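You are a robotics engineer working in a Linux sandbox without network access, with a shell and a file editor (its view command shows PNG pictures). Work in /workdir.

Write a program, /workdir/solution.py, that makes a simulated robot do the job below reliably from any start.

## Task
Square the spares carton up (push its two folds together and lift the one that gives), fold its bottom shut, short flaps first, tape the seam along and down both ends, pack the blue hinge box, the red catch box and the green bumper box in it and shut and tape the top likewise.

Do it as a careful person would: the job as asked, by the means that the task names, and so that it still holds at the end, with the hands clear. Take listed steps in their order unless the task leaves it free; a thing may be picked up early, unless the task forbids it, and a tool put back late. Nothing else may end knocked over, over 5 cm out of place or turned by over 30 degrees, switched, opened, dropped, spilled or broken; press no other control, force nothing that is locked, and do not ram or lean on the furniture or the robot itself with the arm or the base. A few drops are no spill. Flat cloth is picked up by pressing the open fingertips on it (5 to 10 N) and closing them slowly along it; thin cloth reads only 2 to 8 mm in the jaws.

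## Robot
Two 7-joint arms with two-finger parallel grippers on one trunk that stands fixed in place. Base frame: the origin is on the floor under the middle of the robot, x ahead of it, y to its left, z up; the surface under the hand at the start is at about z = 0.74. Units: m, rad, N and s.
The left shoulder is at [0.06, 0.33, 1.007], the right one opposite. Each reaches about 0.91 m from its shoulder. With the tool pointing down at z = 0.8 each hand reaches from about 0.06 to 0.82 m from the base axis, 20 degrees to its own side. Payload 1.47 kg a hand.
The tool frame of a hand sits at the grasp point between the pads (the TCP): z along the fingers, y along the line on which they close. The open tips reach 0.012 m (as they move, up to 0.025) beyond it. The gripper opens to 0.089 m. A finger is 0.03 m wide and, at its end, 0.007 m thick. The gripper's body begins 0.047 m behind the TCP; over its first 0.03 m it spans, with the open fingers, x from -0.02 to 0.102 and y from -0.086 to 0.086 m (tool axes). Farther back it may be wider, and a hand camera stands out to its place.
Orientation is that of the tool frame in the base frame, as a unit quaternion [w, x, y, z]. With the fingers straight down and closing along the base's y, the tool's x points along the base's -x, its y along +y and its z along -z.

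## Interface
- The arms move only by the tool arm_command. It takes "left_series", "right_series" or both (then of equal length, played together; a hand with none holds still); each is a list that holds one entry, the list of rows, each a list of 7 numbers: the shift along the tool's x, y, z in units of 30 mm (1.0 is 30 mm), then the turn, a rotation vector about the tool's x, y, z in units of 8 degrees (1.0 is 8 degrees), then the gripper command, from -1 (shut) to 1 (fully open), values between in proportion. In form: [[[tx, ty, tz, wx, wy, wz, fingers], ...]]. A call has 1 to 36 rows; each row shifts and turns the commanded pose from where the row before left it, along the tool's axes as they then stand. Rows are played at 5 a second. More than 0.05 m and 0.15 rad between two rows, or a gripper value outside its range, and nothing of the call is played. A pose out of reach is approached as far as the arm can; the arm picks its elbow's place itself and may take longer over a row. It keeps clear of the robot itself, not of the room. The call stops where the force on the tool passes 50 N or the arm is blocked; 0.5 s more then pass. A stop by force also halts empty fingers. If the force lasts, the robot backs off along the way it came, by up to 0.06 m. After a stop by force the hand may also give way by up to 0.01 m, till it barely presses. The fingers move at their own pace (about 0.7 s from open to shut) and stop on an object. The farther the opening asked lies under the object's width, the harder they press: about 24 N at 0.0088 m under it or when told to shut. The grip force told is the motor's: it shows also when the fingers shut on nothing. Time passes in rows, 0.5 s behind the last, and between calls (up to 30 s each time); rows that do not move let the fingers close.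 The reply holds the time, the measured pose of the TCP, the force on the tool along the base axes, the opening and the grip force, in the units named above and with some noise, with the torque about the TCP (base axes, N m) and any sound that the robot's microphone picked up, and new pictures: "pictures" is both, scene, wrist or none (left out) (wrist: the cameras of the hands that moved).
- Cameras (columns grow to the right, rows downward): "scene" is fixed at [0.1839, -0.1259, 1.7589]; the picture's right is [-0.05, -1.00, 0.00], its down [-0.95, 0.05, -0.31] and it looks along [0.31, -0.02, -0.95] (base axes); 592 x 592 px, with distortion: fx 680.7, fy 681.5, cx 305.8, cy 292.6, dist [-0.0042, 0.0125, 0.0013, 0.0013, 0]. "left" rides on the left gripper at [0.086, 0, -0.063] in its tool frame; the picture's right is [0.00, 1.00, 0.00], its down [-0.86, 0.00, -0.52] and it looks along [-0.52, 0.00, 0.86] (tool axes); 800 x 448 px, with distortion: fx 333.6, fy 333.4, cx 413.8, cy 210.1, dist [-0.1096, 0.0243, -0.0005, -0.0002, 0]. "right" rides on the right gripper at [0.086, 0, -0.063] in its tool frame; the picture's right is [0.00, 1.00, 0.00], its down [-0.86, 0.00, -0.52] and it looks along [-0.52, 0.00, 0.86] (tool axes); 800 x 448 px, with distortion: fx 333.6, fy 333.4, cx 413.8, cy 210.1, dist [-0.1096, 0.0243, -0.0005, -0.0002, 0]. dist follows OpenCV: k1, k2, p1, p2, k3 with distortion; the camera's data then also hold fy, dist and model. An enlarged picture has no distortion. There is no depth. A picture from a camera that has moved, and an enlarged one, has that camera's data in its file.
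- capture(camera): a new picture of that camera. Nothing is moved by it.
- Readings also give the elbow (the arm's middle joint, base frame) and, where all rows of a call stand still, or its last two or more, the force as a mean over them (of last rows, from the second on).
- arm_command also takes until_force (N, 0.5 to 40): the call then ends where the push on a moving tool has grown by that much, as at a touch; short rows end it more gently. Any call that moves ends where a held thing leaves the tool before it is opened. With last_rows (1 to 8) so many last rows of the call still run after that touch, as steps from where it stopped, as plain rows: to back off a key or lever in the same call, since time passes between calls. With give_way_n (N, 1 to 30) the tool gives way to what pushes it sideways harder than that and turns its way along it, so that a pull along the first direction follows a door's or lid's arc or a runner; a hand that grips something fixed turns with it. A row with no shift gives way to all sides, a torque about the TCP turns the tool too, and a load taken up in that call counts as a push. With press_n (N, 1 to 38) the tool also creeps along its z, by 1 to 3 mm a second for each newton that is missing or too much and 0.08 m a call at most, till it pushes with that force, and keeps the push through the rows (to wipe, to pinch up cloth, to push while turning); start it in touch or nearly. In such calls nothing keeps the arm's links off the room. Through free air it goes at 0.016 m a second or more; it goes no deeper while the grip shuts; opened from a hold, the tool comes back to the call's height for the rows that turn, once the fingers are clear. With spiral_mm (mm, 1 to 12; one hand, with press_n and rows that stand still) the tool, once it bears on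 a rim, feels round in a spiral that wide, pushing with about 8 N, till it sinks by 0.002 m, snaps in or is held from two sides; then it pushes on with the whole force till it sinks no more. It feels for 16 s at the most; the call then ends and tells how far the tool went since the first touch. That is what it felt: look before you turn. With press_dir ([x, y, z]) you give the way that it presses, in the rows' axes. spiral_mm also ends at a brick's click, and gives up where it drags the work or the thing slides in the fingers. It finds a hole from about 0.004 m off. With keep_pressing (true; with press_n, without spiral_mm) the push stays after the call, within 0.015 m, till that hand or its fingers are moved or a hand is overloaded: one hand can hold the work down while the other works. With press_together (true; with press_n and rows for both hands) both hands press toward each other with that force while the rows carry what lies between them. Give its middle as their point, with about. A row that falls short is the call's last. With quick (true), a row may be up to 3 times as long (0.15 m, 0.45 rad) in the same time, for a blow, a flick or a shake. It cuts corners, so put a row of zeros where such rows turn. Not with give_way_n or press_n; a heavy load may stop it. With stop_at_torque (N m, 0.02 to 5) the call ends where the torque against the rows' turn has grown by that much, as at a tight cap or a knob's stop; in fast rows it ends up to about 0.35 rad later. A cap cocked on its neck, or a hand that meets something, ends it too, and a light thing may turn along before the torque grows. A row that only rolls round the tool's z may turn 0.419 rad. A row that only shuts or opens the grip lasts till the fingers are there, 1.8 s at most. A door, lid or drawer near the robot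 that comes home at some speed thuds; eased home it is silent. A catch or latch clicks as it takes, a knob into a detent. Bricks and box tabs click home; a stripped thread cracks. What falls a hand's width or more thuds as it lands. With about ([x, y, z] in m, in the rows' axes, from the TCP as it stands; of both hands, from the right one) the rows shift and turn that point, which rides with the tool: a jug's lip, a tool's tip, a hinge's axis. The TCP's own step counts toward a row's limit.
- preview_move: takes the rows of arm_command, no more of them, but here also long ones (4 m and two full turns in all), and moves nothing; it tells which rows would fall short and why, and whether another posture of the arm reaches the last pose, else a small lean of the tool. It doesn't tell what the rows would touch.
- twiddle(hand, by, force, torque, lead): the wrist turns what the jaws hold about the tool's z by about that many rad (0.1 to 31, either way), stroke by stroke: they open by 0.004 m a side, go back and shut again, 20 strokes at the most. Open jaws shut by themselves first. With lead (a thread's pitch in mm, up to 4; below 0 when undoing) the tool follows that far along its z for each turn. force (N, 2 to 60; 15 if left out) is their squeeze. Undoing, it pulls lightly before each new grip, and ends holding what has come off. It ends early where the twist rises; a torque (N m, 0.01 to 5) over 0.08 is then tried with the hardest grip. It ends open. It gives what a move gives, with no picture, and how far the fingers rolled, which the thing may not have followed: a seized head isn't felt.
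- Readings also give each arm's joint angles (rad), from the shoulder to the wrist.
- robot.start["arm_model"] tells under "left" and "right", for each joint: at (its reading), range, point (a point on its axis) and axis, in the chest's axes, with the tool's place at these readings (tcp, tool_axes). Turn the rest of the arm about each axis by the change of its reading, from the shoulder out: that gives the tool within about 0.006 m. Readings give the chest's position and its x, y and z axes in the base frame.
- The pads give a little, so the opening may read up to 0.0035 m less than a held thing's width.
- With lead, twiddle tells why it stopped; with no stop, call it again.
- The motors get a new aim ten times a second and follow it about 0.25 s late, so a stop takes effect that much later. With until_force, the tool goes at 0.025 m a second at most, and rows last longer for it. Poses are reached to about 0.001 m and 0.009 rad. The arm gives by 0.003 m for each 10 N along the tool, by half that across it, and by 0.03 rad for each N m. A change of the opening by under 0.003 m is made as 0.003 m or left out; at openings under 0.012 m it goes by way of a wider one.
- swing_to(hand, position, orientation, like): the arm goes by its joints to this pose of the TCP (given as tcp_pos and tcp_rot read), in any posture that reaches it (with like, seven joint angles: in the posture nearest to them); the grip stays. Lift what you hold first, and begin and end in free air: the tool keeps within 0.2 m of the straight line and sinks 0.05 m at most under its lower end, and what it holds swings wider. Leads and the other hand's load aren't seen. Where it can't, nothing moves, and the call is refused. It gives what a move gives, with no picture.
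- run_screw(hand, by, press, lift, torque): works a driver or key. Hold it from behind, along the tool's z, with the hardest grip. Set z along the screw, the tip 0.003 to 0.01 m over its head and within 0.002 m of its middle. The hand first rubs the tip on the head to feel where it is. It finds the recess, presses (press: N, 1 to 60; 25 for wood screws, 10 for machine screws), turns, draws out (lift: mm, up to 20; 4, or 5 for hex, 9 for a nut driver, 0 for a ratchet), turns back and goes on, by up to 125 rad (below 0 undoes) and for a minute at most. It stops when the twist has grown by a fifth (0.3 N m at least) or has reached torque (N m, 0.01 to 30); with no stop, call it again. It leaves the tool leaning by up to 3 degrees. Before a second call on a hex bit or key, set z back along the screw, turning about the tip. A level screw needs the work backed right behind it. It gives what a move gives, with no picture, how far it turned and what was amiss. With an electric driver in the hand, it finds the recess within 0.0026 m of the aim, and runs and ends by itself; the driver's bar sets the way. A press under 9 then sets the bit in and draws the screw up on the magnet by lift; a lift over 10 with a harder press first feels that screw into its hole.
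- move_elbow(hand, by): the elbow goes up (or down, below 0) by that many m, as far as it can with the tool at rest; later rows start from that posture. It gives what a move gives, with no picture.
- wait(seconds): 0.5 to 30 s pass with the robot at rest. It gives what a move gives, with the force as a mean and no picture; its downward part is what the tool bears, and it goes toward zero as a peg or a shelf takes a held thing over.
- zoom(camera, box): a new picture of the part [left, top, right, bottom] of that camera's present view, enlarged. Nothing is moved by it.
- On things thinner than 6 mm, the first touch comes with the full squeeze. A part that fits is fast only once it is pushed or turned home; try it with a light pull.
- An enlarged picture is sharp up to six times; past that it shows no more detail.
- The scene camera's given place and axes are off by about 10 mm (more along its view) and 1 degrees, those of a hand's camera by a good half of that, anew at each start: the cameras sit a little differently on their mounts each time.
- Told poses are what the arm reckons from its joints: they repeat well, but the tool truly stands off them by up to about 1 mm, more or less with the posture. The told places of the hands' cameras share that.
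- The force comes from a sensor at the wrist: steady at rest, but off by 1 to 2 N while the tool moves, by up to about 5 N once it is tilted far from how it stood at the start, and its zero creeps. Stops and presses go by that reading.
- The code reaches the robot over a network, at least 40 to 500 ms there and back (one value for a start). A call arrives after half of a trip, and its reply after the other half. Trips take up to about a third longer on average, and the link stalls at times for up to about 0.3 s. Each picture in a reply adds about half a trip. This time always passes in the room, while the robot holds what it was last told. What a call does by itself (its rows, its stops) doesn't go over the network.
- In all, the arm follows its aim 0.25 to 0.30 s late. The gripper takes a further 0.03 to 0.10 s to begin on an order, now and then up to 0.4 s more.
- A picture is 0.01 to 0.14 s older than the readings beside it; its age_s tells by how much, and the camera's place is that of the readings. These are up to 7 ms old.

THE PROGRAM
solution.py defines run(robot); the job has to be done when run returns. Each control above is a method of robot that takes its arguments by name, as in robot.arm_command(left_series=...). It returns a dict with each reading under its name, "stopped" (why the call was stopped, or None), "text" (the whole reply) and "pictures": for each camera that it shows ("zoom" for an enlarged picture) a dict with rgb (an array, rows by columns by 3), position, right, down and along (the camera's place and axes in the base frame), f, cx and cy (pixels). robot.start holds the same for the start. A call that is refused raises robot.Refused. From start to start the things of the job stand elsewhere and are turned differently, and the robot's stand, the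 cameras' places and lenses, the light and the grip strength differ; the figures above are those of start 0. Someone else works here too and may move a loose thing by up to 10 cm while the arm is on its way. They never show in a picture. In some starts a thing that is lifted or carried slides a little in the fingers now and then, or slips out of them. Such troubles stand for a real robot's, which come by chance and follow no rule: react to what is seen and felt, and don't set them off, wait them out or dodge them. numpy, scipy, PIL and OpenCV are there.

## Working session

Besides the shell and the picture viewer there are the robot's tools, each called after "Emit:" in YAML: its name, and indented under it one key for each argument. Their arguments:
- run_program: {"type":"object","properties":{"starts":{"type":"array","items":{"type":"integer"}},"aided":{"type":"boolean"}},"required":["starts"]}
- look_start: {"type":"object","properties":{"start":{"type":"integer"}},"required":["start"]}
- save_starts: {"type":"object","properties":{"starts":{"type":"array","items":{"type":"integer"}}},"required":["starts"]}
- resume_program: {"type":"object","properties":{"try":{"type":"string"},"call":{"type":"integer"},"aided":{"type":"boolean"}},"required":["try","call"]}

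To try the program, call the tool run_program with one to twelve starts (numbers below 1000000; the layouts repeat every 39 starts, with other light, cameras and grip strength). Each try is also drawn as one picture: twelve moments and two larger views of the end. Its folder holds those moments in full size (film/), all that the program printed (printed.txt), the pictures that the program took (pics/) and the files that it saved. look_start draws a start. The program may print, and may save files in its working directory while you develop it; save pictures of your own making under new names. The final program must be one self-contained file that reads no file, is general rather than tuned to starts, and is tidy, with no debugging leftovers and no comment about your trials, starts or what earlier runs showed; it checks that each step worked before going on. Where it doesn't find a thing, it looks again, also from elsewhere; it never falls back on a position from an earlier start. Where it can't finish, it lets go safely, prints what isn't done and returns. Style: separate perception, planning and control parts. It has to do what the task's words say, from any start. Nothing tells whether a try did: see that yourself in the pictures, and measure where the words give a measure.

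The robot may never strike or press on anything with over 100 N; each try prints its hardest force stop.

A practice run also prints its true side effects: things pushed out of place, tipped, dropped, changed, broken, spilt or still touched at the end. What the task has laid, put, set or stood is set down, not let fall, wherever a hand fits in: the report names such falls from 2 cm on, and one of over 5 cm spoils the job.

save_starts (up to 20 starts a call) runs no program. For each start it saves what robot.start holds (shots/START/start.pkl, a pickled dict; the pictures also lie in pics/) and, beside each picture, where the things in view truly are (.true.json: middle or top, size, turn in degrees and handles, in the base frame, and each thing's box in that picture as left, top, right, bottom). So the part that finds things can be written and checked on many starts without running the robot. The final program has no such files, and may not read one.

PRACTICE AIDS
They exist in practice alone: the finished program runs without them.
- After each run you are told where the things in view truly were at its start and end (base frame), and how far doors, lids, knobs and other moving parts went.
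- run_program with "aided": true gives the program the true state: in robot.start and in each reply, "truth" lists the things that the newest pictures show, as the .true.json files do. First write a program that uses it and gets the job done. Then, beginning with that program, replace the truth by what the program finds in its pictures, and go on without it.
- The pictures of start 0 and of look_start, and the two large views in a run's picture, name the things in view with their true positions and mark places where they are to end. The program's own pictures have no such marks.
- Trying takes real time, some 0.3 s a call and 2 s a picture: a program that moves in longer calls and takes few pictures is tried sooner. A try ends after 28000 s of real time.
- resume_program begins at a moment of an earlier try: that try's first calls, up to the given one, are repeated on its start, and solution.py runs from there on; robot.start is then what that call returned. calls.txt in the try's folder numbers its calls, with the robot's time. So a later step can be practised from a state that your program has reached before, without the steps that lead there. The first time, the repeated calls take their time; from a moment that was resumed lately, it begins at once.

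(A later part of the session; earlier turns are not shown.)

View /workdir/out/m.png

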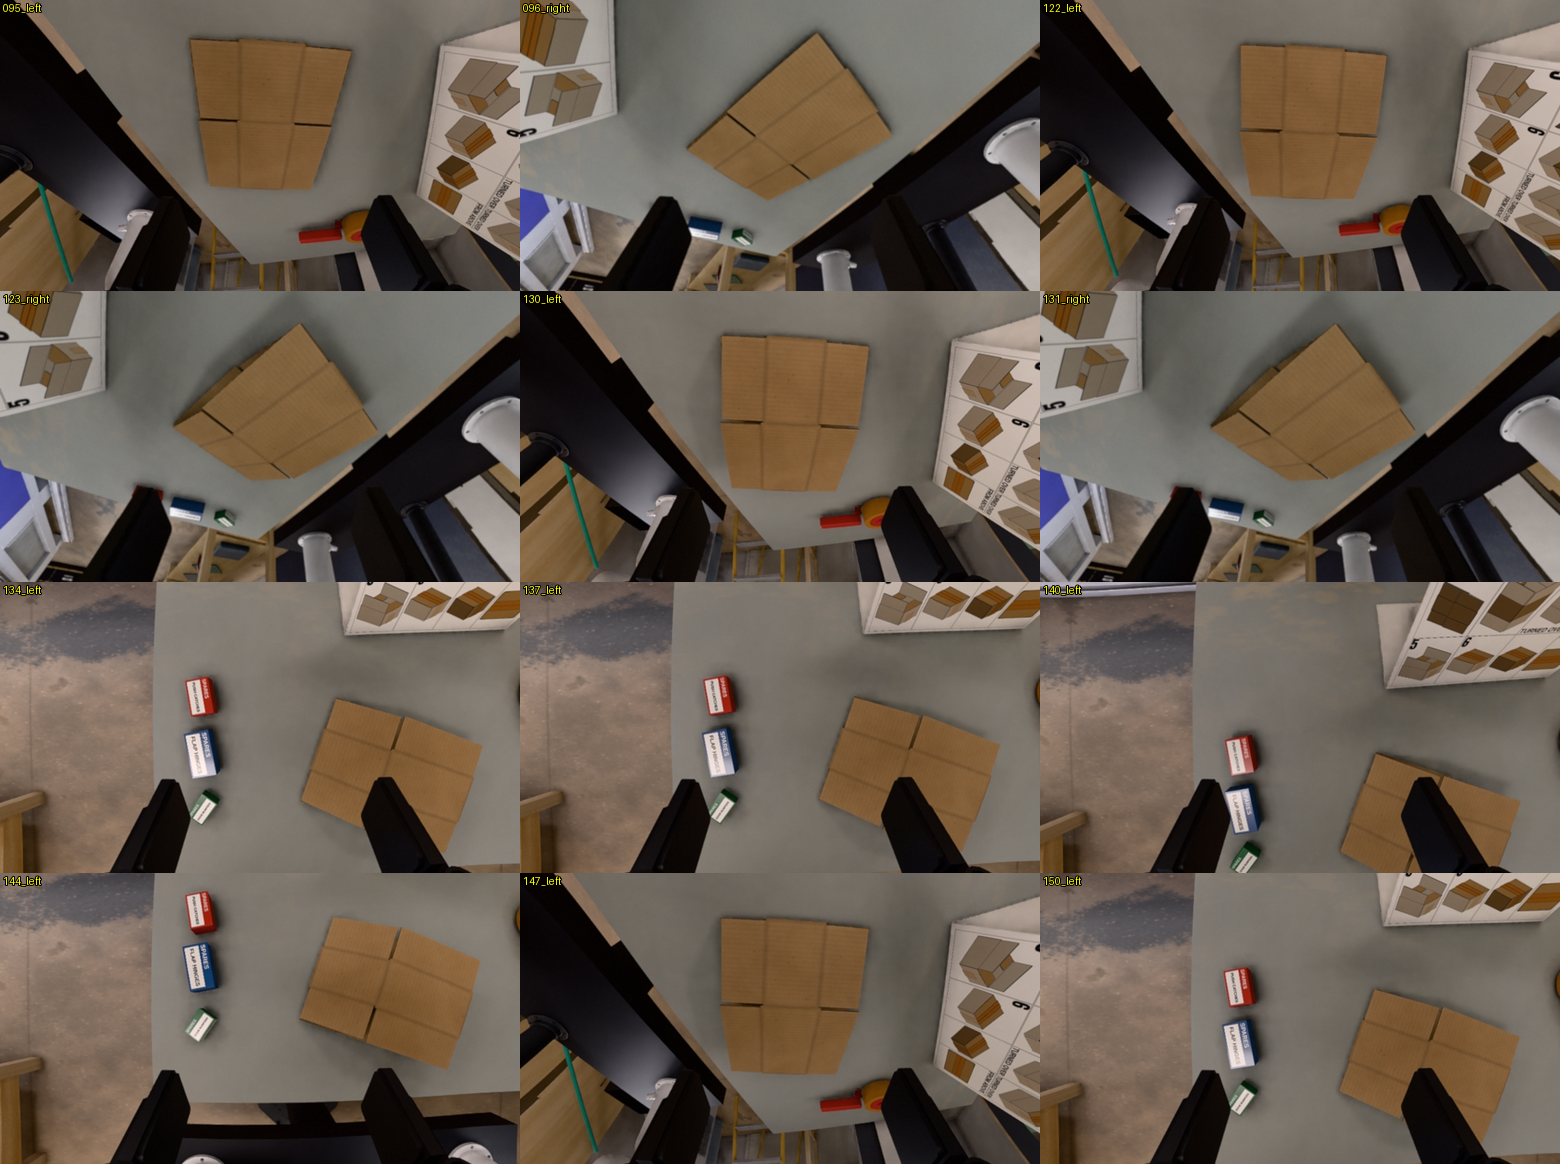

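```bash
cd /workdir && wc -l prog/*.py && cat prog/p4_job.py | head -420
```

```text
   176 prog/dev.py
   333 prog/p0_base.py
   469 prog/p1_perception.py
   561 prog/p2_planning.py
   228 prog/p3_control.py
   716 prog/p4_job.py
  2483 total


# ======================================================================================
# The job: knowing where things are
# ======================================================================================

class Scene:
    """Looks at the things on the table, and remembers where they were seen last."""

    def __init__(self, arms):
        self.arms = arms
        self.cameras = {hand: Camera() for hand in HANDS}
        self.carton = self.gun = self.edges = None
        self.boxes = dict.fromkeys(BOX_SIZES)  # those that are not packed yet

    @property
    def safe_height(self):
        """A height at which the hands pass over the carton."""
        if not self.carton or self.carton.corner < rad(15):
            return 0.88
        return {LYING: 0.97, BOTTOM_UP: 1.05, UPRIGHT: 0.99}[self.carton.stance]

    def others(self, colour):
        return [box for box in self.boxes.values() if box.colour != colour]

    def obstacles(self, colour=None):
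        """What a hand has to keep clear of: the carton once it stands, and the boxes of any other colour than this."""
        return [room_taken(self.carton)] * (self.carton.stance == UPRIGHT) + (self.others(colour) if colour else [])

    def glance(self, *hands):
        """Pictures from where the hands are."""
        return [View(self.arms.picture(hand), self.cameras[hand], self.arms.pose(hand)) for hand in hands]

    def look(self, poses, hands=HANDS):
        self.arms.go_over({hand: poses[hand] for hand in hands}, self.safe_height)
        return self.glance(*hands)

    def search(self, name, find, views=(), hands=HANDS, least=0.42):
        """Finds a small thing in the views, or else by looking over the table from one place after another."""
        found = find(views)
        for ahead in (0.62, 0.74, 0.46):
            if found[1] < SURE:
                found = best_of([found, find(self.look(overviews(ahead), hands))])
        if found[1] < least:
            raise Failure(f"the {name} was nowhere to be seen")
        return found[0]

    def survey(self):
        """Finds the flat carton, calibrates the cameras on it, and finds the table's edges, the gun and the boxes."""
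        for hand, pose in overviews(0.62).items():
            self.arms.swing(hand, pose)
        views = self.glance(*HANDS)
        for turn in np.radians([0, 15, -15]):
            middle = spot_flat_carton(views)[0].middle
            views += self.look(looks_at(middle, turn))
            views += self.look(looks_at(middle, turn + rad(35), 0.2, 0.24))
            carton, support = find_flat_carton(views, list(self.cameras.values()))
            if support > SURE + 0.1:
                break
        else:
            raise Failure("the flat carton was nowhere to be seen")
        self.carton = carton
        views = [View(view.picture, view.camera, view.tool) for view in views]  # the fingers' places are known now
        self.edges = find_table_edges(views)
        self.gun = self.search("tape gun", find_gun, views)
        self.see_gun(*gun_overview(self.gun))  # part of it may have been outside the pictures
        self.see_boxes(views)

    def has_fallen_in(self, colour):
        return bool(self.boxes[colour]) and is_inside(self.boxes[colour], self.carton)

    def find_box(self, colour, views):
        """Passes over the gun's red parts, and over what is in the carton unless the box has fallen in."""
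        circles = [(part.middle[:2], 0.05) for part in self.gun.blocks()]
        if self.carton.stance == UPRIGHT and not self.has_fallen_in(colour):
            circles.append((self.carton.xy, 0.088))
        return find_box(views, colour, circles)

    def see_boxes(self, views):
        """Finds the boxes that are not packed, on the table or else in the carton."""
        for colour in self.boxes:
            find = partial(self.find_box, colour)
            if self.carton.stance == UPRIGHT and find(views)[1] < SURE and self.is_in_carton(colour):
                self.boxes[colour] = Box(colour, self.carton.xy, self.carton.heading + pi / 2, BOX_SIZES[colour])
            else:
                self.boxes[colour] = self.search(f"{colour} box", find, views)

    def is_in_carton(self, colour):
        views = self.look({"left": above_opening(self.carton), "right": ASIDE["right"]})
        return shows_inside(views[:1], self.carton, colour)

    def see_fallen_box(self, colour):
        """Looks into the carton with the left hand. The box may lie askew there, so that it shows only roughly."""
        box, _ = self.find_box(colour, self.glance("left"))
        if not box or not is_inside(box, self.carton):
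            raise Failure(f"the {colour} box is not seen in the carton")
        self.boxes[colour] = box
        return box

    def see_box(self, colour, hand):
        """Looks at a box from where the hand is. Tells whether it lies about where it was thought to."""
        last, views = self.boxes[colour], self.glance(hand)
        box, support = find_box_again(views[0], last)
        if support < CERTAIN:
            near = box, support
            box = self.search(f"{colour} box", lambda views: best_of([near, self.find_box(colour, views)]), views)
        self.boxes[colour] = replace(box, heading=last.heading + wrap(box.heading - last.heading, pi))
        return box.is_at(last, 0.02, rad(15))

    def see_gun(self, hand, pose):
        """Looks at the gun with the hand at `pose`. Tells whether it lies about where it was thought to."""
        last = self.gun
        self.arms.go_over({hand: pose}, self.safe_height)
        self.arms.stretch({hand: pose})
        self.gun = self.search("tape gun", find_gun, self.glance(hand), (hand,), least=0.25)
        return self.gun.is_at(last, 0.02, rad(10))

    def see_gun_hold(self, last=GUN_HOLD):
        """The right hand's pose in the axes of the gun that it holds, or None if the gun does not show."""
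        hold, support = find_gun_hold(self.glance("right")[0], last)
        return hold if support > SURE else None

    def see_carton(self, *guesses, hands=HANDS, views=()):
        """Finds the carton, as it was or like one of the guesses, in the views or else from one place after another."""
        guesses = [*guesses, self.carton]
        self.carton = guesses[0]
        found = find_carton(views, guesses) if views else (None, 0.0)
        for turn, out, up in ((0.0, 0.27, 0.33), (rad(35), 0.27, 0.36), (rad(10), 0.2, 0.42)):
            if found[1] < SURE:
                views = self.look(looks_at(self.carton.middle, turn, out, up), hands)
                found = find_carton(views, guesses)
        if found[1] < SURE:
            raise Failure("the carton could not be made out")
        self.carton = found[0]
        return views

    def see_flaps(self, angles, **options):
        """Finds the standing carton, whose upper flaps should be at these angles in degrees now."""
        return self.see_carton(replace(self.carton, flaps=np.r_[np.radians(angles), self.carton.flaps[4:]]), **options)

    def see_tape(self):
        """Tells whether the carton's upper end is shut, with tape along the seam and down both ends."""
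        views = self.see_flaps([90, 90, 90, 90])
        views += self.look(looks_at(self.carton.middle, rad(55), 0.27, 0.3), ("right",))
        taped = max(find_tape(views, self.carton)) < 0.005
        if taped:  # the angles of shut flaps hardly show
            self.carton = replace(self.carton, flaps=np.r_[np.full(4, pi / 2), self.carton.flaps[4:]])
        return taped


# ======================================================================================
# The job: its steps
# ======================================================================================

class Job:
    """The steps. Each starts from what has been seen, checks what it did, and may be run again after a failure."""

    def __init__(self, robot):
        self.arms = Arms(robot)
        self.scene = Scene(self.arms)
        self.gun_home = None
        self.free_slots = list(SLOTS)
        self.taken_from = {}  # the pose in which a hand gripped the box that it holds

    @property
    def carton(self):
        return self.scene.carton

    def steps(self):
        return [("finding the things", self.scene.survey),
                ("squaring the carton", self.square_carton),
                ("shutting and taping the bottom", partial(self.seal, BOTTOM_UP)),
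                ("turning the carton over", partial(self.bring_carton, UPRIGHT)),
                ("packing the boxes", self.pack),
                ("shutting and taping the top", partial(self.seal, UPRIGHT)),
                ("taking the hands away", partial(self.step_aside, *HANDS))]

    def persist(self, step, tries=6):
        """Runs a step; after a failure lets go, looks at everything anew and runs it again."""
        for tried in range(1, tries + 1):
            try:
                if tried > 1 and self.scene.gun:
                    self.scene.see_boxes(self.scene.see_carton() + self.scene.look(overviews(0.62)))
                return step()
            except Failure:
                self.let_go()
                if tried == tries:
                    raise

    def let_go(self):
        """Lifts the hands clear, and puts what they hold back where it came from."""
        arms = self.arms
        with suppress(Failure):
            arms.rise(HANDS, 1.0, speed=0.06)
        for hand, pose in self.taken_from.items():
            with suppress(Failure):
                if hand in arms.loads:
                    self.put_box(hand, pose)
        self.taken_from.clear()
        with suppress(Failure):
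            if self.gun_home:
                self.return_gun()

    def go_over(self, goals):
        self.arms.go_over(goals, self.scene.safe_height)

    def step_aside(self, *hands):
        away = {hand: ASIDE[hand] for hand in hands if not self.arms.aim[hand].is_near(ASIDE[hand], 0.05, 1.0)}
        if away:
            self.go_over(away)

    # ---- moving boxes

    def hover(self, hand, pose):
        if not self.arms.aim[hand].is_near(pose, 0.02, 0.2):
            self.step_aside(OTHER[hand])
            self.go_over({hand: pose.opened(OPEN)})
            self.arms.move({hand: pose.opened(OPEN)})

    def hover_at_box(self, colour, hand, pose):
        """Takes the hand to `pose` above a box. Tells whether the box still lies there."""
        self.hover(hand, pose)
        if not self.scene.see_box(colour, hand):
            return False
        self.hover(hand, pose)  # it may have had to look from elsewhere
        return True

    def pick_box(self, colour, grasp):
        """Takes the box and lifts it. Tells whether that worked."""
        arms, scene, hand = self.arms, self.scene, grasp.hand
        for least_support in (SURE, 0.0):  # if it lay right after all, the last look was dazzled
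            if not self.hover_at_box(colour, hand, grasp.pose(scene.boxes[colour]).moved(Z * HOVER)):
                break
            box = scene.boxes[colour]
            pose = grasp.pose(box)
            arms.move({hand: pose.moved(Z * (grasp.depth + 0.02))})
            if (not arms.touch({hand: [pose, pose]}, force=5.0)
                    and find_box_again(scene.glance(hand)[0], box)[1] >= least_support
                    and arms.grip(hand, grasp.width(box))):
                self.taken_from[hand] = pose
                arms.attempt({hand: arms.aim[hand].moved(Z * 0.05)}, speed=0.1)
                return hand in arms.loads
            arms.release(hand, pose.gap)
            arms.move({hand: [pose.moved(Z * 0.045), pose.moved(Z * HOVER).opened(OPEN)]})
        return False

    def put_box(self, hand, pose):
        """Sets the box that the hand holds down on the table."""
        self.go_over({hand: pose.opened(None)})
        self.arms.move({hand: pose.moved(Z * 0.045).opened(None)})
        self.arms.set_down(hand, pose, pose.gap)
        self.arms.move({hand: [pose.moved(Z * 0.045), pose.moved(Z * HOVER).opened(OPEN)]})

    def free_grasp(self, box):
        """How the box would be taken if the other boxes were not there."""
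        return moving_grasp(box, self.scene.obstacles(), self.arms.models)

    def find_parking(self, box, grasp):
        """The box where the hand can put it, where it hinders nothing and from where it can be packed; or None."""
        scene, models = self.scene, self.arms.models
        obstacles = scene.obstacles(box.colour)
        waiting = [(other, self.free_grasp(other)) for other in scene.others(box.colour)]
        for place in parking_places(box, grasp, obstacles, scene.edges):
            if (not in_the_way(place, self.carton, 0.007) and not any(hems_in(place, *entry) for entry in waiting)
                    and all(models[grasp.hand].reaches_easily(grasp.pose(place).moved(Z * up)) for up in (0.0, HOVER))
                    and packing_grasp(place, obstacles, models)):
                return place
        return None

    def park_box(self, colour, taking=None):
        """Tries to move a box to a free place beside the work. Tells whether there was a way to try."""
        box = self.scene.boxes[colour]
        if taking:
            grasp = Grasp(taking.hand, taking.turn, taking.lean, PACKING_DEPTH)
        else:
            grasp = taking = moving_grasp(box, self.scene.obstacles(colour), self.arms.models)
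        place = grasp and self.find_parking(box, grasp)
        if place and self.pick_box(colour, taking):
            self.put_box(grasp.hand, grasp.pose(place))
            self.scene.boxes[colour] = place
            self.scene.see_box(colour, grasp.hand)
        return bool(place)

    def pull_box(self, colour):
        """Draws a box that cannot be gripped where it lies along; one on end falls flat."""
        scene = self.scene
        goal = (0.52, min(0.22, scene.edges.left - 0.12))
        hand, start, end = pull_path(scene.boxes[colour], goal, scene.obstacles(), scene.edges, self.arms.models)
        expected = scene.boxes[colour].xy
        if self.hover_at_box(colour, hand, start.moved(Z * 0.06).backed(0.05)):
            self.pull(hand, *(pose.moved(np.r_[scene.boxes[colour].xy - expected, 0]) for pose in (start, end)))
            scene.see_box(colour, hand)

    def pull(self, hand, start, end):
        """Presses the shut fingertips on what is at `start` and draws it along to `end`."""
        arms = self.arms
        self.hover(hand, start.moved(Z * 0.06).backed(0.05))
        arms.move({hand: [start.moved(Z * 0.03), start.moved(Z * 0.004)]}, speed=0.06)
        arms.push({hand: [(-Z, 6.0)]}, most=0.025)
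        arms.move({hand: end.moved(arms.aim[hand].p - start.p)}, speed=0.06)
        arms.move({hand: [end.moved(Z * 0.03), end.moved(Z * 0.06).backed(0.05).opened(OPEN)]})

    def park_boxes(self, is_due):
        """Parks the boxes for which `is_due` holds, as far as there is room; one that hems them in may go first."""
        scene = self.scene
        for _ in range(10):
            due = sorted(filter(is_due, scene.boxes.values()), key=lambda box: box.xy[0])
            grasps = [self.free_grasp(box) for box in due]
            stuck = [box for box, grasp in zip(due, grasps) if not grasp]
            neighbours = [other for box, grasp in zip(due, grasps) for other in scene.others(box.colour)
                          if hems_in(other, box, grasp)]
            if stuck:
                self.pull_box(stuck[0].colour)
            elif not any(self.park_box(box.colour) for box in due + neighbours):
                return
            if self.arms.aim["right"].p[1] > 0:
                self.step_aside("right")

    def is_unhandy(self, box):
        return not packing_grasp(box, self.scene.obstacles(box.colour), self.arms.models)

    # ---- squaring

    def square_carton(self):
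        for _ in range(12):
            if self.carton.corner > rad(76):
                return
            self.park_boxes(lambda box: in_the_way(box, self.carton))
            flat = self.carton.corner < rad(15)
            if not self.carton.is_at(FOR_SQUARING, 0.025 if flat else 0.045, rad(7 if flat else 10)):
                self.slide_carton(next_slide(self.carton))
            elif flat:
                self.park_boxes(lambda box: in_the_way(box, self.carton) or self.is_unhandy(box))
                self.lift_fold()
            else:
                self.bend_past_square()
        raise Failure("the carton did not come square")

    def slide_carton(self, goal):
        arms, carton = self.arms, self.carton
        paths = {hand: drag_path(carton, goal, hand, arms.models[hand]) for hand in HANDS}
        starts = {hand: path[0] for hand, path in paths.items()}
        self.go_over(starts)
        arms.move(shifted(starts, Z * (0.04 + WIDTH * sin(carton.corner))))
        free = arms.forces()
        arms.approach(shifted(starts, Z * 0.006), force=12.0)
        arms.push({hand: [(-Z, 9.0)] for hand in HANDS}, most=0.03, free=free)
        arms.move({hand: [pose.at_height(arms.aim[hand].p[2]) for pose in path] for hand, path in paths.items()},
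                  speed=0.08)
        self.scene.see_carton(replace(goal, corner=carton.corner))

    def lift_fold(self):
        """Pushes the two folds together and lifts the one that gives."""
        arms, carton = self.arms, self.carton
        starts = {"left": at_fold(carton, "left", rad(8), 0.012), "right": at_fold(carton, "right", rad(17), 0.012)}
        self.go_over(starts)
        arms.move(shifted(starts, Z * 0.045))
        arms.approach(shifted(starts, Z * 0.003))
        free = arms.forces()
        arms.push({hand: [(-Z, 3.0)] for hand in HANDS}, most=0.015)
        resting = dict(arms.aim)
        arms.push({hand: [(-SIDE[hand] * carton.along, 32.0), (-Z, 3.0)] for hand in HANDS}, most=0.06, free=free)
        squeeze = sum((resting[hand].p - arms.aim[hand].p) @ carton.along * SIDE[hand] - 0.012 for hand in HANDS) / 2
        lift = partial(lift_path, carton, parted(arms.aim, carton, squeeze))
        arms.move(lift(squeeze, np.radians([4, 7, 10])), speed=0.012)
        arms.move(lift(squeeze, np.radians([15, 25, 40])), speed=0.03)
        if (arms.forces()["right"] - free["right"]) @ carton.along < 11.0:  # more: it rises in one piece, still flat
            arms.move(lift(squeeze, np.radians([50, 60, 68])), speed=0.04)
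            arms.move(lift(0.0, np.radians([55, 40, 30])), speed=0.08)
        else:
            arms.move(lift(0.0, np.radians([25, 10, 3])), speed=0.05)
        arms.move(parted({hand: arms.aim[hand] for hand in HANDS}, carton, 0.02))
        self.scene.see_carton(replace(carton, corner=rad(27)))

    def bend_past_square(self):
        """Pushes the lifted fold over so far that the carton is square once it has sprung back."""
        arms, carton = self.arms, self.carton
        seats = on_folds(carton, carton.corner)
        apart = parted(seats, carton, 0.022)  # the right fingertip has to pass the overhanging fold
        self.go_over(apart)
        arms.move(shifted(apart, Z * 0.05), speed=0.1)
        arms.approach(together([apart, parted(seats, carton, 0.004)]))
        arms.push({hand: [(-SIDE[hand] * carton.along, 2.3)] for hand in HANDS}, most=0.025)
        carton = replace(carton, xy=carton.xy + sum(arms.aim[hand].p - seats[hand].p for hand in HANDS)[:2] / 2)
        self.scene.carton = replace(carton, corner=rad(85))
        arms.move(sweep(partial(on_folds, carton), carton.corner + rad(5), rad(108)), speed=0.045)
        arms.move({"left": [arms.aim["left"].moved(Z * up - carton.along * out)
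                            for out, up in ((0.04, 0.04), (0.11, 0.08))]})
        arms.move({"right": [straddle(carton, corner, 0.003) for corner in np.radians([116, 124, 130, 135])]},
                  speed=0.04)
        arms.wait(3)
        arms.move({"right": [straddle(carton, corner, 0.0) for corner in np.radians([125, 115, 105, 95])]
                   + [straddle(carton, corner, -0.006).moved(carton.along * 0.005) for corner in np.radians([85, 72])]},
                  speed=0.06)
        self.scene.see_carton()

    # ---- turning

    def bring_carton(self, stance):
        """Stands the carton at the place for taping."""
        for _ in range(6):
            if self.carton.is_at(replace(FOR_TAPING, stance=stance), 0.025, rad(7)):
                return
            self.carry(*next_carry(self.carton, stance))
        raise Failure(f"the carton could not be stood {stance}")

    def carry(self, goal, rolls):
        """Clamps the carton by its ends and sets it down as `goal`, the hands rolling from one angle to the other."""
        arms, carton = self.arms, self.carton
        touching = clamp(carton.middle, carton.heading, rolls[0])
        self.go_over(parted(touching, carton, 0.06))
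        arms.raise_elbows()
        arms.move(shifted(parted(touching, carton, 0.06), Z * 0.03), speed=0.1)
        arms.approach(together([parted(touching, carton, distance) for distance in (0.03, 0.004)]))
        arms.push({hand: [(-SIDE[hand] * carton.along, 11.0)] for hand in HANDS}, most=0.025)
        spread = (arms.aim["right"].p - touching["right"].p) @ carton.along
        arms.attempt(carry_path(carton, goal, rolls, spread), speed=0.1)
        held = {hand: arms.aim[hand] for hand in HANDS}
        lowest = clamp(goal.middle - Z * 0.008, goal.heading, rolls[1], spread)["left"].p[2]
        arms.attempt(shifted(held, Z * (lowest - held["left"].p[2])), speed=0.015, hold=0, until_force=2.5)
```

```bash
cd /workdir && python3 tools/mk.py -r 2 -l 2 && cat prog/p1_perception.py | sed -n 1,330p
```

```text
built 2486


# ======================================================================================
# Perception: pictures
# ======================================================================================

# A colour's hue, how far that may stray, and its least strength, in the plane of
# log(red / green) and log(blue / green) that has the table's grey as its origin.
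TINTS = {"card": (rad(-62), rad(19), 0.18), "tape": (rad(-65), rad(20), 0.5), "red": (rad(-14), rad(24), 0.45),
         "blue": (rad(146), rad(32), 0.33), "green": (rad(-152), rad(32), 0.28)}


@dataclass
class Camera:
    """What is learnt about a hand's camera: how it sees grey, and how it truly sits on its mount."""
    grey: np.ndarray = None
    mount: np.ndarray = field(default_factory=lambda: np.zeros(6))


class View:
    """One picture from a hand's camera, taken with the TCP at `tool`."""

    def __init__(self, picture, camera, tool):
        self.picture, self.camera, self.tool = picture, camera, tool
        self.told = Pose(np.array(picture["position"]),
                         np.column_stack([picture["right"], picture["down"], picture["along"]]))
        self.lens = np.array([[picture["f"], 0, picture["cx"]], [0, picture["fy"], picture["cy"]], [0, 0, 1]])
        self.distortion = np.array(picture["dist"])
        red, green, blue = cv2.split(np.log(cv2.GaussianBlur(picture["rgb"].astype(np.float32), (0, 0), 0.8) + 8))
        self.image = cv2.merge([red - green, blue - green, green])
        self.clear = self._beside_fingers()
        if camera.grey is None:
            camera.grey = self._table_grey()
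        self.image[..., :2] -= camera.grey
        self._masks = {}

    def _beside_fingers(self):
        """1 where the hand's own fingers are not in the way."""
        clear = np.ones(self.image.shape[:2], np.float32)
        inner, tip = self.tool.gap / 2, tip_reach(self.tool.gap)
        for side in (-1, 1):
            corners = np.array([(x * FINGER_HALF_WIDTH, side * (inner + y), z) for x in (-1, 1)
                                for y, z in ((0, tip), (0.008, tip), (0, -0.04), (0.03, -0.04))])
            pixels = self.project(self.tool.apply(corners))
            cv2.fillConvexPoly(clear, cv2.convexHull(pixels.astype(np.int32)), 0)
        clear[-25:] = 0
        size = 25 if self.camera.mount.any() else 65
        return cv2.erode(clear, cv2.getStructuringElement(cv2.MORPH_ELLIPSE, (size, size)))

    def _table_grey(self):
        ground = np.array([on_table(xy) for xy in grid((0.36, 0.74), (-0.6, 0.34), 0.01)])
        pixels = self.project(ground)
        tints = self.sample(self.image, pixels[self.sample(self.clear, pixels) == 1])[:, :2]
        return np.median(tints[np.linalg.norm(tints - [0, -0.06], axis=1) < 0.2], axis=0)

    @property
    def eye(self):
        return self.told.nudged(self.camera.mount)

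    def project(self, points):
        """The pixels at which points appear; those far outside the picture are only told to be outside."""
        eye = self.eye
        local = (points - eye.p) @ eye.R
        x, y = np.moveaxis(np.clip(local[..., :2] / np.maximum(local[..., 2:], 1e-3), -1.6, 1.6), -1, 0)
        k1, k2, p1, p2, k3 = self.distortion
        r = x * x + y * y
        scale = 1 + r * (k1 + r * (k2 + r * k3))
        bent = np.stack([x * scale + 2 * p1 * x * y + p2 * (r + 2 * x * x),
                         y * scale + 2 * p2 * x * y + p1 * (r + 2 * y * y)], -1)
        return bent * np.diag(self.lens)[:2] + self.lens[:2, 2]

    def point_at(self, pixel, height):
        """The point that is seen at a pixel, if it lies `height` above the table."""
        x, y = cv2.undistortPoints(np.array([[pixel]], float), self.lens, self.distortion).ravel()
        eye = self.eye
        ray = eye.R @ [x, y, 1]
        return eye.p + ray * (TABLE + height - eye.p[2]) / min(ray[2], -1e-3)

    @staticmethod
    def sample(image, pixels, outside=0.0):
        columns, rows = np.moveaxis(pixels, -1, 0)
        layers = [map_coordinates(layer, [rows, columns], order=1, cval=outside) for layer in cv2.split(image)]
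        return layers[0] if len(layers) == 1 else np.stack(layers, -1)

    def mask(self, colour):
        """1 where the picture has this colour, 0 where it has not, 0.5 where a finger hides it."""
        if colour not in self._masks:
            hue, stray, least = TINTS[colour]
            a, b = cv2.split(cv2.GaussianBlur(self.image, (0, 0), 0.8))[:2]
            has = (abs(wrap(np.arctan2(b, a) - hue)) < stray) & (np.hypot(a, b) > least)
            self._masks[colour] = np.where(self.clear > 0, has, 0.5).astype(np.float32)
        return self._masks[colour]

    def shows(self, colour, points):
        return self.sample(self.mask(colour), self.project(points), outside=0.5)

    def patches(self, colour):
        """The convex outlines of the patches of this colour."""
        joined = cv2.morphologyEx((self.mask(colour) == 1).astype(np.uint8), cv2.MORPH_CLOSE, np.ones((5, 5), np.uint8))
        contours, _ = cv2.findContours(joined, cv2.RETR_EXTERNAL, cv2.CHAIN_APPROX_SIMPLE)
        hulls = [cv2.convexHull(contour).astype(np.float32) for contour in contours]
        return [hull for hull in hulls if cv2.contourArea(hull) > 100]


def grid(xs, ys, step):
    return np.array(list(itertools.product(np.arange(xs[0], xs[1] + 1e-9, step), np.arange(ys[0], ys[1] + 1e-9, step))))


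def centroid(hull):
    moments = cv2.moments(hull)
    return np.array([moments["m10"], moments["m01"]]) / moments["m00"]


# ======================================================================================
# Perception: fitting a shape to the edges in pictures
# ======================================================================================

EDGE_STEP = 0.005
CLEAR_EDGE = 0.05  # the change of colour from pixel to pixel that counts as an edge
MOUNT_SPREAD = np.array([0.008, 0.008, 0.02, 0.014, 0.014, 0.014])  # how far a camera may be off its told pose


def edges_of(half):
    """Points on a block's edges in its own axes, the way each edge runs, and the faces that end there."""
    if half[2] == 0:
        angles = np.arange(0, 2 * pi, 0.5 * EDGE_STEP / half[0])
        return [(level(a) * half[0], level(a + pi / 2), Z) for a in angles]
    return [(faces * half + run * place, run, faces)
            for run, length in zip(np.eye(3), half) if length > CARD / 2
            for faces in np.array(list(itertools.product((-1, 0, 1), repeat=3))) if np.all(abs(faces) == 1 - run)
            for place in np.linspace(-length, length, 4 + int(2 * length / EDGE_STEP))[1:-1]]


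@lru_cache(None)
def edge_table(half):
    return [np.array(column) for column in zip(*edges_of(half))]


def hidden(points, owners, blocks, eye):
    """Which points a block other than their own hides from `eye`."""
    behind = np.zeros(len(points), bool)
    for i, block in enumerate(blocks):
        if block.half[2] > 0:
            start, way = (points - block.middle) @ block.axes, (eye - points) @ block.axes + 1e-9
            crossings = (np.array([-1, 1])[:, None, None] * (block.half + 0.0004) - start) / way
            enter, leave = crossings.min(0).max(1), crossings.max(0).min(1)
            behind |= (enter < leave) & (leave > 0) & (owners != i)
    return behind


class Contour:
    """The points on the blocks' edges that stand out against what lies behind them in a view."""

    def __init__(self, view, blocks, only=None):
        self.view = view
        eye, parts = view.eye.p, []
        for i in range(len(blocks)) if only is None else only:
            local, run, faces = edge_table(tuple(blocks[i].half))
            facing = (faces * ((eye - blocks[i].middle) @ blocks[i].axes) > blocks[i].half) & (faces != 0)
            keep = facing.sum(1) == 1
            parts.append((np.full(keep.sum(), i), local[keep], run[keep]))
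        self.owners, self.local, run = map(np.concatenate, zip(*parts))
        points = self.points(blocks)
        pixels = view.project(points)
        along = view.project(self.points(blocks, run * 0.001)) - pixels
        outward = view.project(self.points(blocks, self.local * 0.02)) - pixels
        normals = along[:, ::-1] * [1, -1] / (np.linalg.norm(along, axis=1, keepdims=True) + 1e-9)
        normals *= np.sign((normals * outward).sum(1, keepdims=True))
        keep = (view.sample(view.clear, pixels) == 1) & ~hidden(points, self.owners, blocks, eye)
        self.owners, self.local = self.owners[keep], self.local[keep]
        self.pixels, self.normals = pixels[keep], normals[keep]

    def points(self, blocks, shift=0.0):
        middles, axes = np.array([b.middle for b in blocks]), np.array([b.axes for b in blocks])
        return middles[self.owners] + np.einsum("nij,nj->ni", axes[self.owners], self.local + shift)

    def search(self, colour, reach):
        """For each point, how far out the likeliest edge within `reach` pixels lies, and how clear it is (0 to 1)."""
        steps = np.arange(-reach - 2, reach + 3)
        pixels = self.pixels[:, None] + self.normals[:, None] * steps[:, None]
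        profile = self.view.sample(self.view.image, pixels, outside=np.nan)
        slope = np.nan_to_num(profile[:, 2:] - profile[:, :-2]) / 2
        strength = np.maximum(-slope[..., :2] @ level(TINTS[colour][0])[:2], 0)
        # Card also stands out against card, by its shade; the other things are darker than the table.
        strength += 0.6 * (abs(slope[..., 2]) if colour == "card" else np.maximum(slope[..., 2], 0))
        before, here, after = strength[:, :-2], strength[:, 1:-1], strength[:, 2:]
        clearness = np.minimum(here / CLEAR_EDGE, 1) * ((here >= before) & (here > after))
        best = np.arange(len(here)), (clearness * here ** 0.3 / (1 + (steps[2:-2] / reach) ** 2)).argmax(1)
        between = (after - before)[best] / (2 * np.maximum(2 * here - before - after, 1e-6)[best])
        return steps[2:-2][best[1]] + np.clip(between, -0.5, 0.5), clearness[best]

    def support(self, colour):
        """For each point, how well the picture bears it out (0 to 1)."""
        offsets, clearness = self.search(colour, 3)
        return clearness ** 2 * np.exp(-(offsets / 2.0) ** 2)


def fit(views, thing, colour, spread, reaches=(12, 8, 5, 3, 3), cameras=()):
    """Moves `thing` onto its edges in the views; `spread` tells how far each of its parameters may be off.

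    The mounts of the given cameras are corrected along with it.
    Returns the thing, and the share of its contour that the views bear out.
    """
    count = len(spread)
    start = np.concatenate([thing.parameters()] + [np.zeros(6) for _ in cameras])
    spread = np.concatenate([spread] + [MOUNT_SPREAD for _ in cameras])
    values = np.concatenate([thing.parameters()] + [camera.mount for camera in cameras])

    def blocks_at(v):
        for i, camera in enumerate(cameras):
            camera.mount = v[count + 6 * i:count + 6 * i + 6]
        return thing.with_parameters(v[:count]).blocks()

    def shifts(v):
        blocks = blocks_at(v)
        return np.concatenate([((c.view.project(c.points(blocks)) - c.pixels) * c.normals).sum(1) for c in contours])

    for reach in reaches:
        contours = [Contour(view, blocks_at(values)) for view in views]
        offsets, clearness = map(np.concatenate, zip(*(contour.search(colour, reach) for contour in contours)))
        jacobian = np.column_stack([shifts(values + step) for step in np.diag(spread * 0.001)]) / 0.001
        step = np.zeros(len(values))
        for _ in range(8):
            weights = 0.1 * clearness ** 2 / (1 + ((offsets - jacobian @ step) / (0.3 * reach)) ** 2) ** 2
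            step = np.linalg.solve(jacobian.T @ (jacobian * weights[:, None]) + np.eye(len(values)),
                                   jacobian.T @ (weights * offsets) - (values - start) / spread)
        values = values + step * spread
    support = np.concatenate([Contour(view, blocks_at(values)).support(colour) for view in views])
    return thing.with_parameters(values[:count]), support.sum() / max(len(support), 30)


def best_placement(views, colour, points, pivot, spots, turns):
    """The spot for `pivot`, and the turn about it, that put the most of `points` on this colour; and that share."""
    shifts = np.c_[spots - pivot[:2], np.zeros(len(spots))][:, None]
    shares = np.array([np.mean([view.shows(colour, pivot + (points - pivot) @ rotation(Z * turn).T + shifts).mean(1)
                                for view in views], axis=0) for turn in turns])
    best = np.argwhere(shares == shares.max())
    turn, spot = best[len(best) // 2]
    return spots[spot], turns[turn], shares.max()


# ======================================================================================
# Perception: the things
# ======================================================================================

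SURE, CERTAIN = 0.55, 0.68  # a fit that the views bear out this well is trusted; no better one is sought
TABLE_SPOTS = grid((0.2, 0.9), (-0.5, 0.4), 0.016)


def best_of(fits):
    return max(fits, key=lambda found: found[1], default=(None, 0.0))


def table_reach(views, outward, distances, span):
    """The first of the distances toward `outward` at which an edge runs along most of the span; else the last."""
    points = on_table([0, 0]) + np.outer(distances, outward)[:, None] + np.outer(span, abs(np.cross(Z, outward)))
    changes = []
    for view in views:
        inner, outer = (view.project(points + outward * shift) for shift in (-0.005, 0.005))
        bare = (view.shows("card", points - outward * 0.008) == 0) & (view.sample(view.clear, outer) == 1)
        change = np.linalg.norm(view.sample(view.image, outer) - view.sample(view.image, inner), axis=-1)
        changes.append(np.where(bare, change, np.nan))
    rows = [row[~np.isnan(row)] for row in np.hstack(changes)]
    strengths = np.array([np.percentile(row, 35) if len(row) > 15 else 0.0 for row in rows])
    return distances[np.argmax(np.r_[strengths[:-1] > np.clip(0.6 * strengths.max(), 0.035, 0.07), True])]


def find_table_edges(views):
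    return TableEdges(-table_reach(views, -X, np.arange(-0.38, -0.22, 0.004), np.arange(-0.4, 0.27, 0.01)),
                      table_reach(views, Y, np.arange(0.24, 0.45, 0.004), np.arange(0.38, 0.8, 0.01)))


def place_carton(views, guess, spots, turns):
    """The guessed carton at the place where its colour is seen, and how much of it has that colour there."""
    points = np.vstack([block.points([(-1, -0.33, 0.33, 1), (0,), (-1, 1)], inset=0.01) for block in guess.blocks()])
    xy, turn, share = best_placement(views, "card", points, on_table(guess.xy), spots, turns)
    return replace(guess, xy=xy, heading=guess.heading + turn), share


def spot_flat_carton(views):
    """Roughly where the flat carton lies, but not which way round."""
    flat = Carton(LYING, np.zeros(2), 0.0, FLAT_CORNER)
    return place_carton(views, flat, TABLE_SPOTS, np.radians(np.arange(0, 180, 6)))


def find_flat_carton(views, cameras):
    """The flat carton, whose slots tell which way round it lies. The cameras are calibrated on it."""
    found, _ = spot_flat_carton(views)
    turned = replace(found, xy=2 * found.middle[:2] - found.xy, heading=found.heading - pi)
    spread = np.r_[0.02, 0.02, 0.2, np.full(9, 0.002)]

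    def calibrate(carton):
        return fit(views, carton, "card", spread, (30, 20, 14, 9, 6, 4, 3, 3), cameras)
    return calibrate(best_of(map(calibrate, (found, turned)))[0])


def fit_carton(views, guess, reaches=(12, 8, 5, 3, 3)):
    """The carton as it is near the guess, its upper flaps at whatever angles they have."""
    lying = guess.stance == LYING
    spread = np.r_[0.02, 0.02, 0.2, 0.2 if lying else 0.06, np.full(4, 0.03 if lying else 0.15), np.full(4, 0.03)]
    carton, _ = fit(views, guess, "card", spread, reaches)
    for i in () if lying else (0, 2, 1, 3):
        carton = max((carton.with_flap(i, angle) for angle in np.radians(np.arange(-72, 106, 3))),
                     key=lambda trial: flap_support(views, trial, i) - 8 * abs(trial.flaps[i] - guess.flaps[i]))
    return fit(views, carton, "card", spread, (5, 3, 3))


def flap_support(views, carton, i):
    blocks = carton.blocks()
    face = blocks[4 + i].points([np.linspace(-1, 1, 7), (0,), (0, 1)], inset=0.004)
    return sum((Contour(view, blocks, [4 + i]).support("card") - 0.4).sum() - 4 * (view.shows("card", face) == 0).sum()
               for view in views)


def find_carton(views, guesses):
    """The carton, which should be like the first guess but may be like another, and may have moved."""
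    first = guesses[0]
    if first.stance == LYING:
        guesses = guesses + [replace(first, corner=rad(corner)) for corner in (2, 25, 45, 65, 85)]
    else:
        guesses = guesses + [first.with_flap(0, rad(50)).with_flap(2, rad(50))]
    found = fit_carton(views, first)
    for guess in guesses + [None, None]:
        if found[1] > CERTAIN:
            break
        if guess:
            guess, _ = place_carton(views, guess, guess.xy + grid((-0.27, 0.27), (-0.27, 0.27), 0.015),
                                    np.radians(np.arange(-42, 43, 7)))
        found = best_of([found, fit_carton(views, guess or found[0], (30, 20, 14, 9, 6, 4, 3))])
    return found
```

Emit:
run_program:
  starts: [230]
  aided: true

```text
start 230: the program ran to its end; ended at 321 s after 150 calls; force stops 0; side effects: none; picture: runs/102_start230/film.png
truly, at the start (base frame, m): spares carton middle [0.603, -0.096, 0.742], turned -149.0 degrees; blue hinge box middle [0.567, 0.09, 0.758], turned 87.0 degrees; spares carton inside top [0.58, -0.058, 0.813], turned -149.0 degrees; red catch box middle [0.656, 0.265, 0.759], turned -154.0 degrees; green bumper box middle [0.658, 0.154, 0.754], turned -126.0 degrees; spares carton left bottom flap middle [0.586, -0.01, 0.748], turned to 0.0 degrees (shut 90.0, open 0.0); spares carton front bottom flap middle [0.558, -0.022, 0.742], turned to 0.0 degrees (shut 90.0, open 0.0); spares carton back bottom flap middle [0.438, -0.094, 0.751], turned to 0.0 degrees (shut 90.0, open 0.0); spares carton right bottom flap middle [0.414, -0.112, 0.744], turned to -0.0 degrees (shut 90.0, open 0.0); spares carton back wall middle [0.482, -0.168, 0.751], turned to 178.0 degrees (shut 90.0, open 0.0); spares carton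 right wall middle [0.456, -0.183, 0.744], turned to 2.0 degrees (shut 90.0, open 0.0); spares carton left wall middle [0.628, -0.08, 0.748], turned to 2.0 degrees (shut 90.0, open 0.0); spares carton back top flap middle [0.527, -0.242, 0.751], turned to 0.0 degrees (shut 90.0, open 0.0); spares carton front top flap middle [0.647, -0.17, 0.742], turned to 0.0 degrees (shut 90.0, open 0.0); spares carton left top flap middle [0.671, -0.151, 0.748], turned to 0.0 degrees (shut 90.0, open 0.0)
truly, at the end (base frame, m): spares carton middle [0.524, -0.022, 0.742], turned -109.0 degrees; blue hinge box middle [0.412, 0.322, 0.758], turned -125.0 degrees; spares carton inside top [0.482, -0.007, 0.813], turned -109.0 degrees; red catch box middle [0.65, 0.322, 0.759], turned -170.0 degrees; green bumper box middle [0.531, 0.321, 0.754], turned 55.0 degrees; spares carton right wall middle [0.47, -0.177, 0.772], turned to 24.9 degrees (shut 90.0, open 0.0); spares carton back wall middle [0.482, -0.141, 0.805], turned to 155.1 degrees (shut 90.0, open 0.0); spares carton left wall middle [0.536, 0.014, 0.775], turned to 24.9 degrees (shut 90.0, open 0.0); spares carton right bottom flap middle [0.392, -0.149, 0.771], turned to -0.0 degrees (shut 90.0, open 0.0); spares carton right top flap middle [0.547, -0.204, 0.771], turned to -0.1 degrees (shut 90.0, open 0.0); spares carton left bottom flap middle [0.458, 0.041, 0.775], turned to 0.3 degrees (shut 90.0, open 0.0); spares carton back bottom flap middle [0.4, -0.113, 0.805], turned to 0.0 degrees (shut 90.0, open 0.0); spares carton left top flap middle [0.614, -0.014, 0.775], turned to 0.0 degrees (shut 90.0, open 0.0); spares carton back top flap middle [0.563, -0.17, 0.804], turned to 0.5 degrees (shut 90.0, open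 0.0); spares carton front bottom flap middle [0.442, 0.007, 0.742], turned to 0.0 degrees (shut 90.0, open 0.0); spares carton front top flap middle [0.605, -0.05, 0.742], turned to 0.1 degrees (shut 90.0, open 0.0)
truly, parts that move: spares carton left bottom flap turns from 90 (shut) to 0 (open) degrees: 0 at the start, 0 to 0.5 on the way, 0.3 at the end; spares carton front bottom flap turns from 90 (shut) to 0 (open) degrees: 0 at the start, -0.1 to 0.1 on the way, 0 at the end; spares carton back bottom flap turns from 90 (shut) to 0 (open) degrees: 0 at the start, 0 to 0 on the way, 0 at the end; spares carton right bottom flap turns from 90 (shut) to 0 (open) degrees: -0 at the start, -0 to -0 on the way, -0 at the end; spares carton back wall turns from 90 (shut) to 0 (open) degrees: 178 at the start, 111.6 to 178 on the way, 155.1 at the end; spares carton right wall turns from 90 (shut) to 0 (open) degrees: 2 at the start, 2 to 24.9 on the way, 24.9 at the end; spares carton left wall turns from 90 (shut) to 0 (open) degrees: 2 at the start, 2 to 68.4 on the way, 24.9 at the end; spares carton back top flap turns from 90 (shut) to 0 (open) degrees: 0 at the start, 0 to 0.6 on the way, 0.5 at the end
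retry @109 a hand met something | square_carton>bend_past_square>approach>move
retry @129 a hand met something | square_carton>bend_past_square>approach>move
retry @149 a hand met something | square_carton>bend_past_square>approach>move
```

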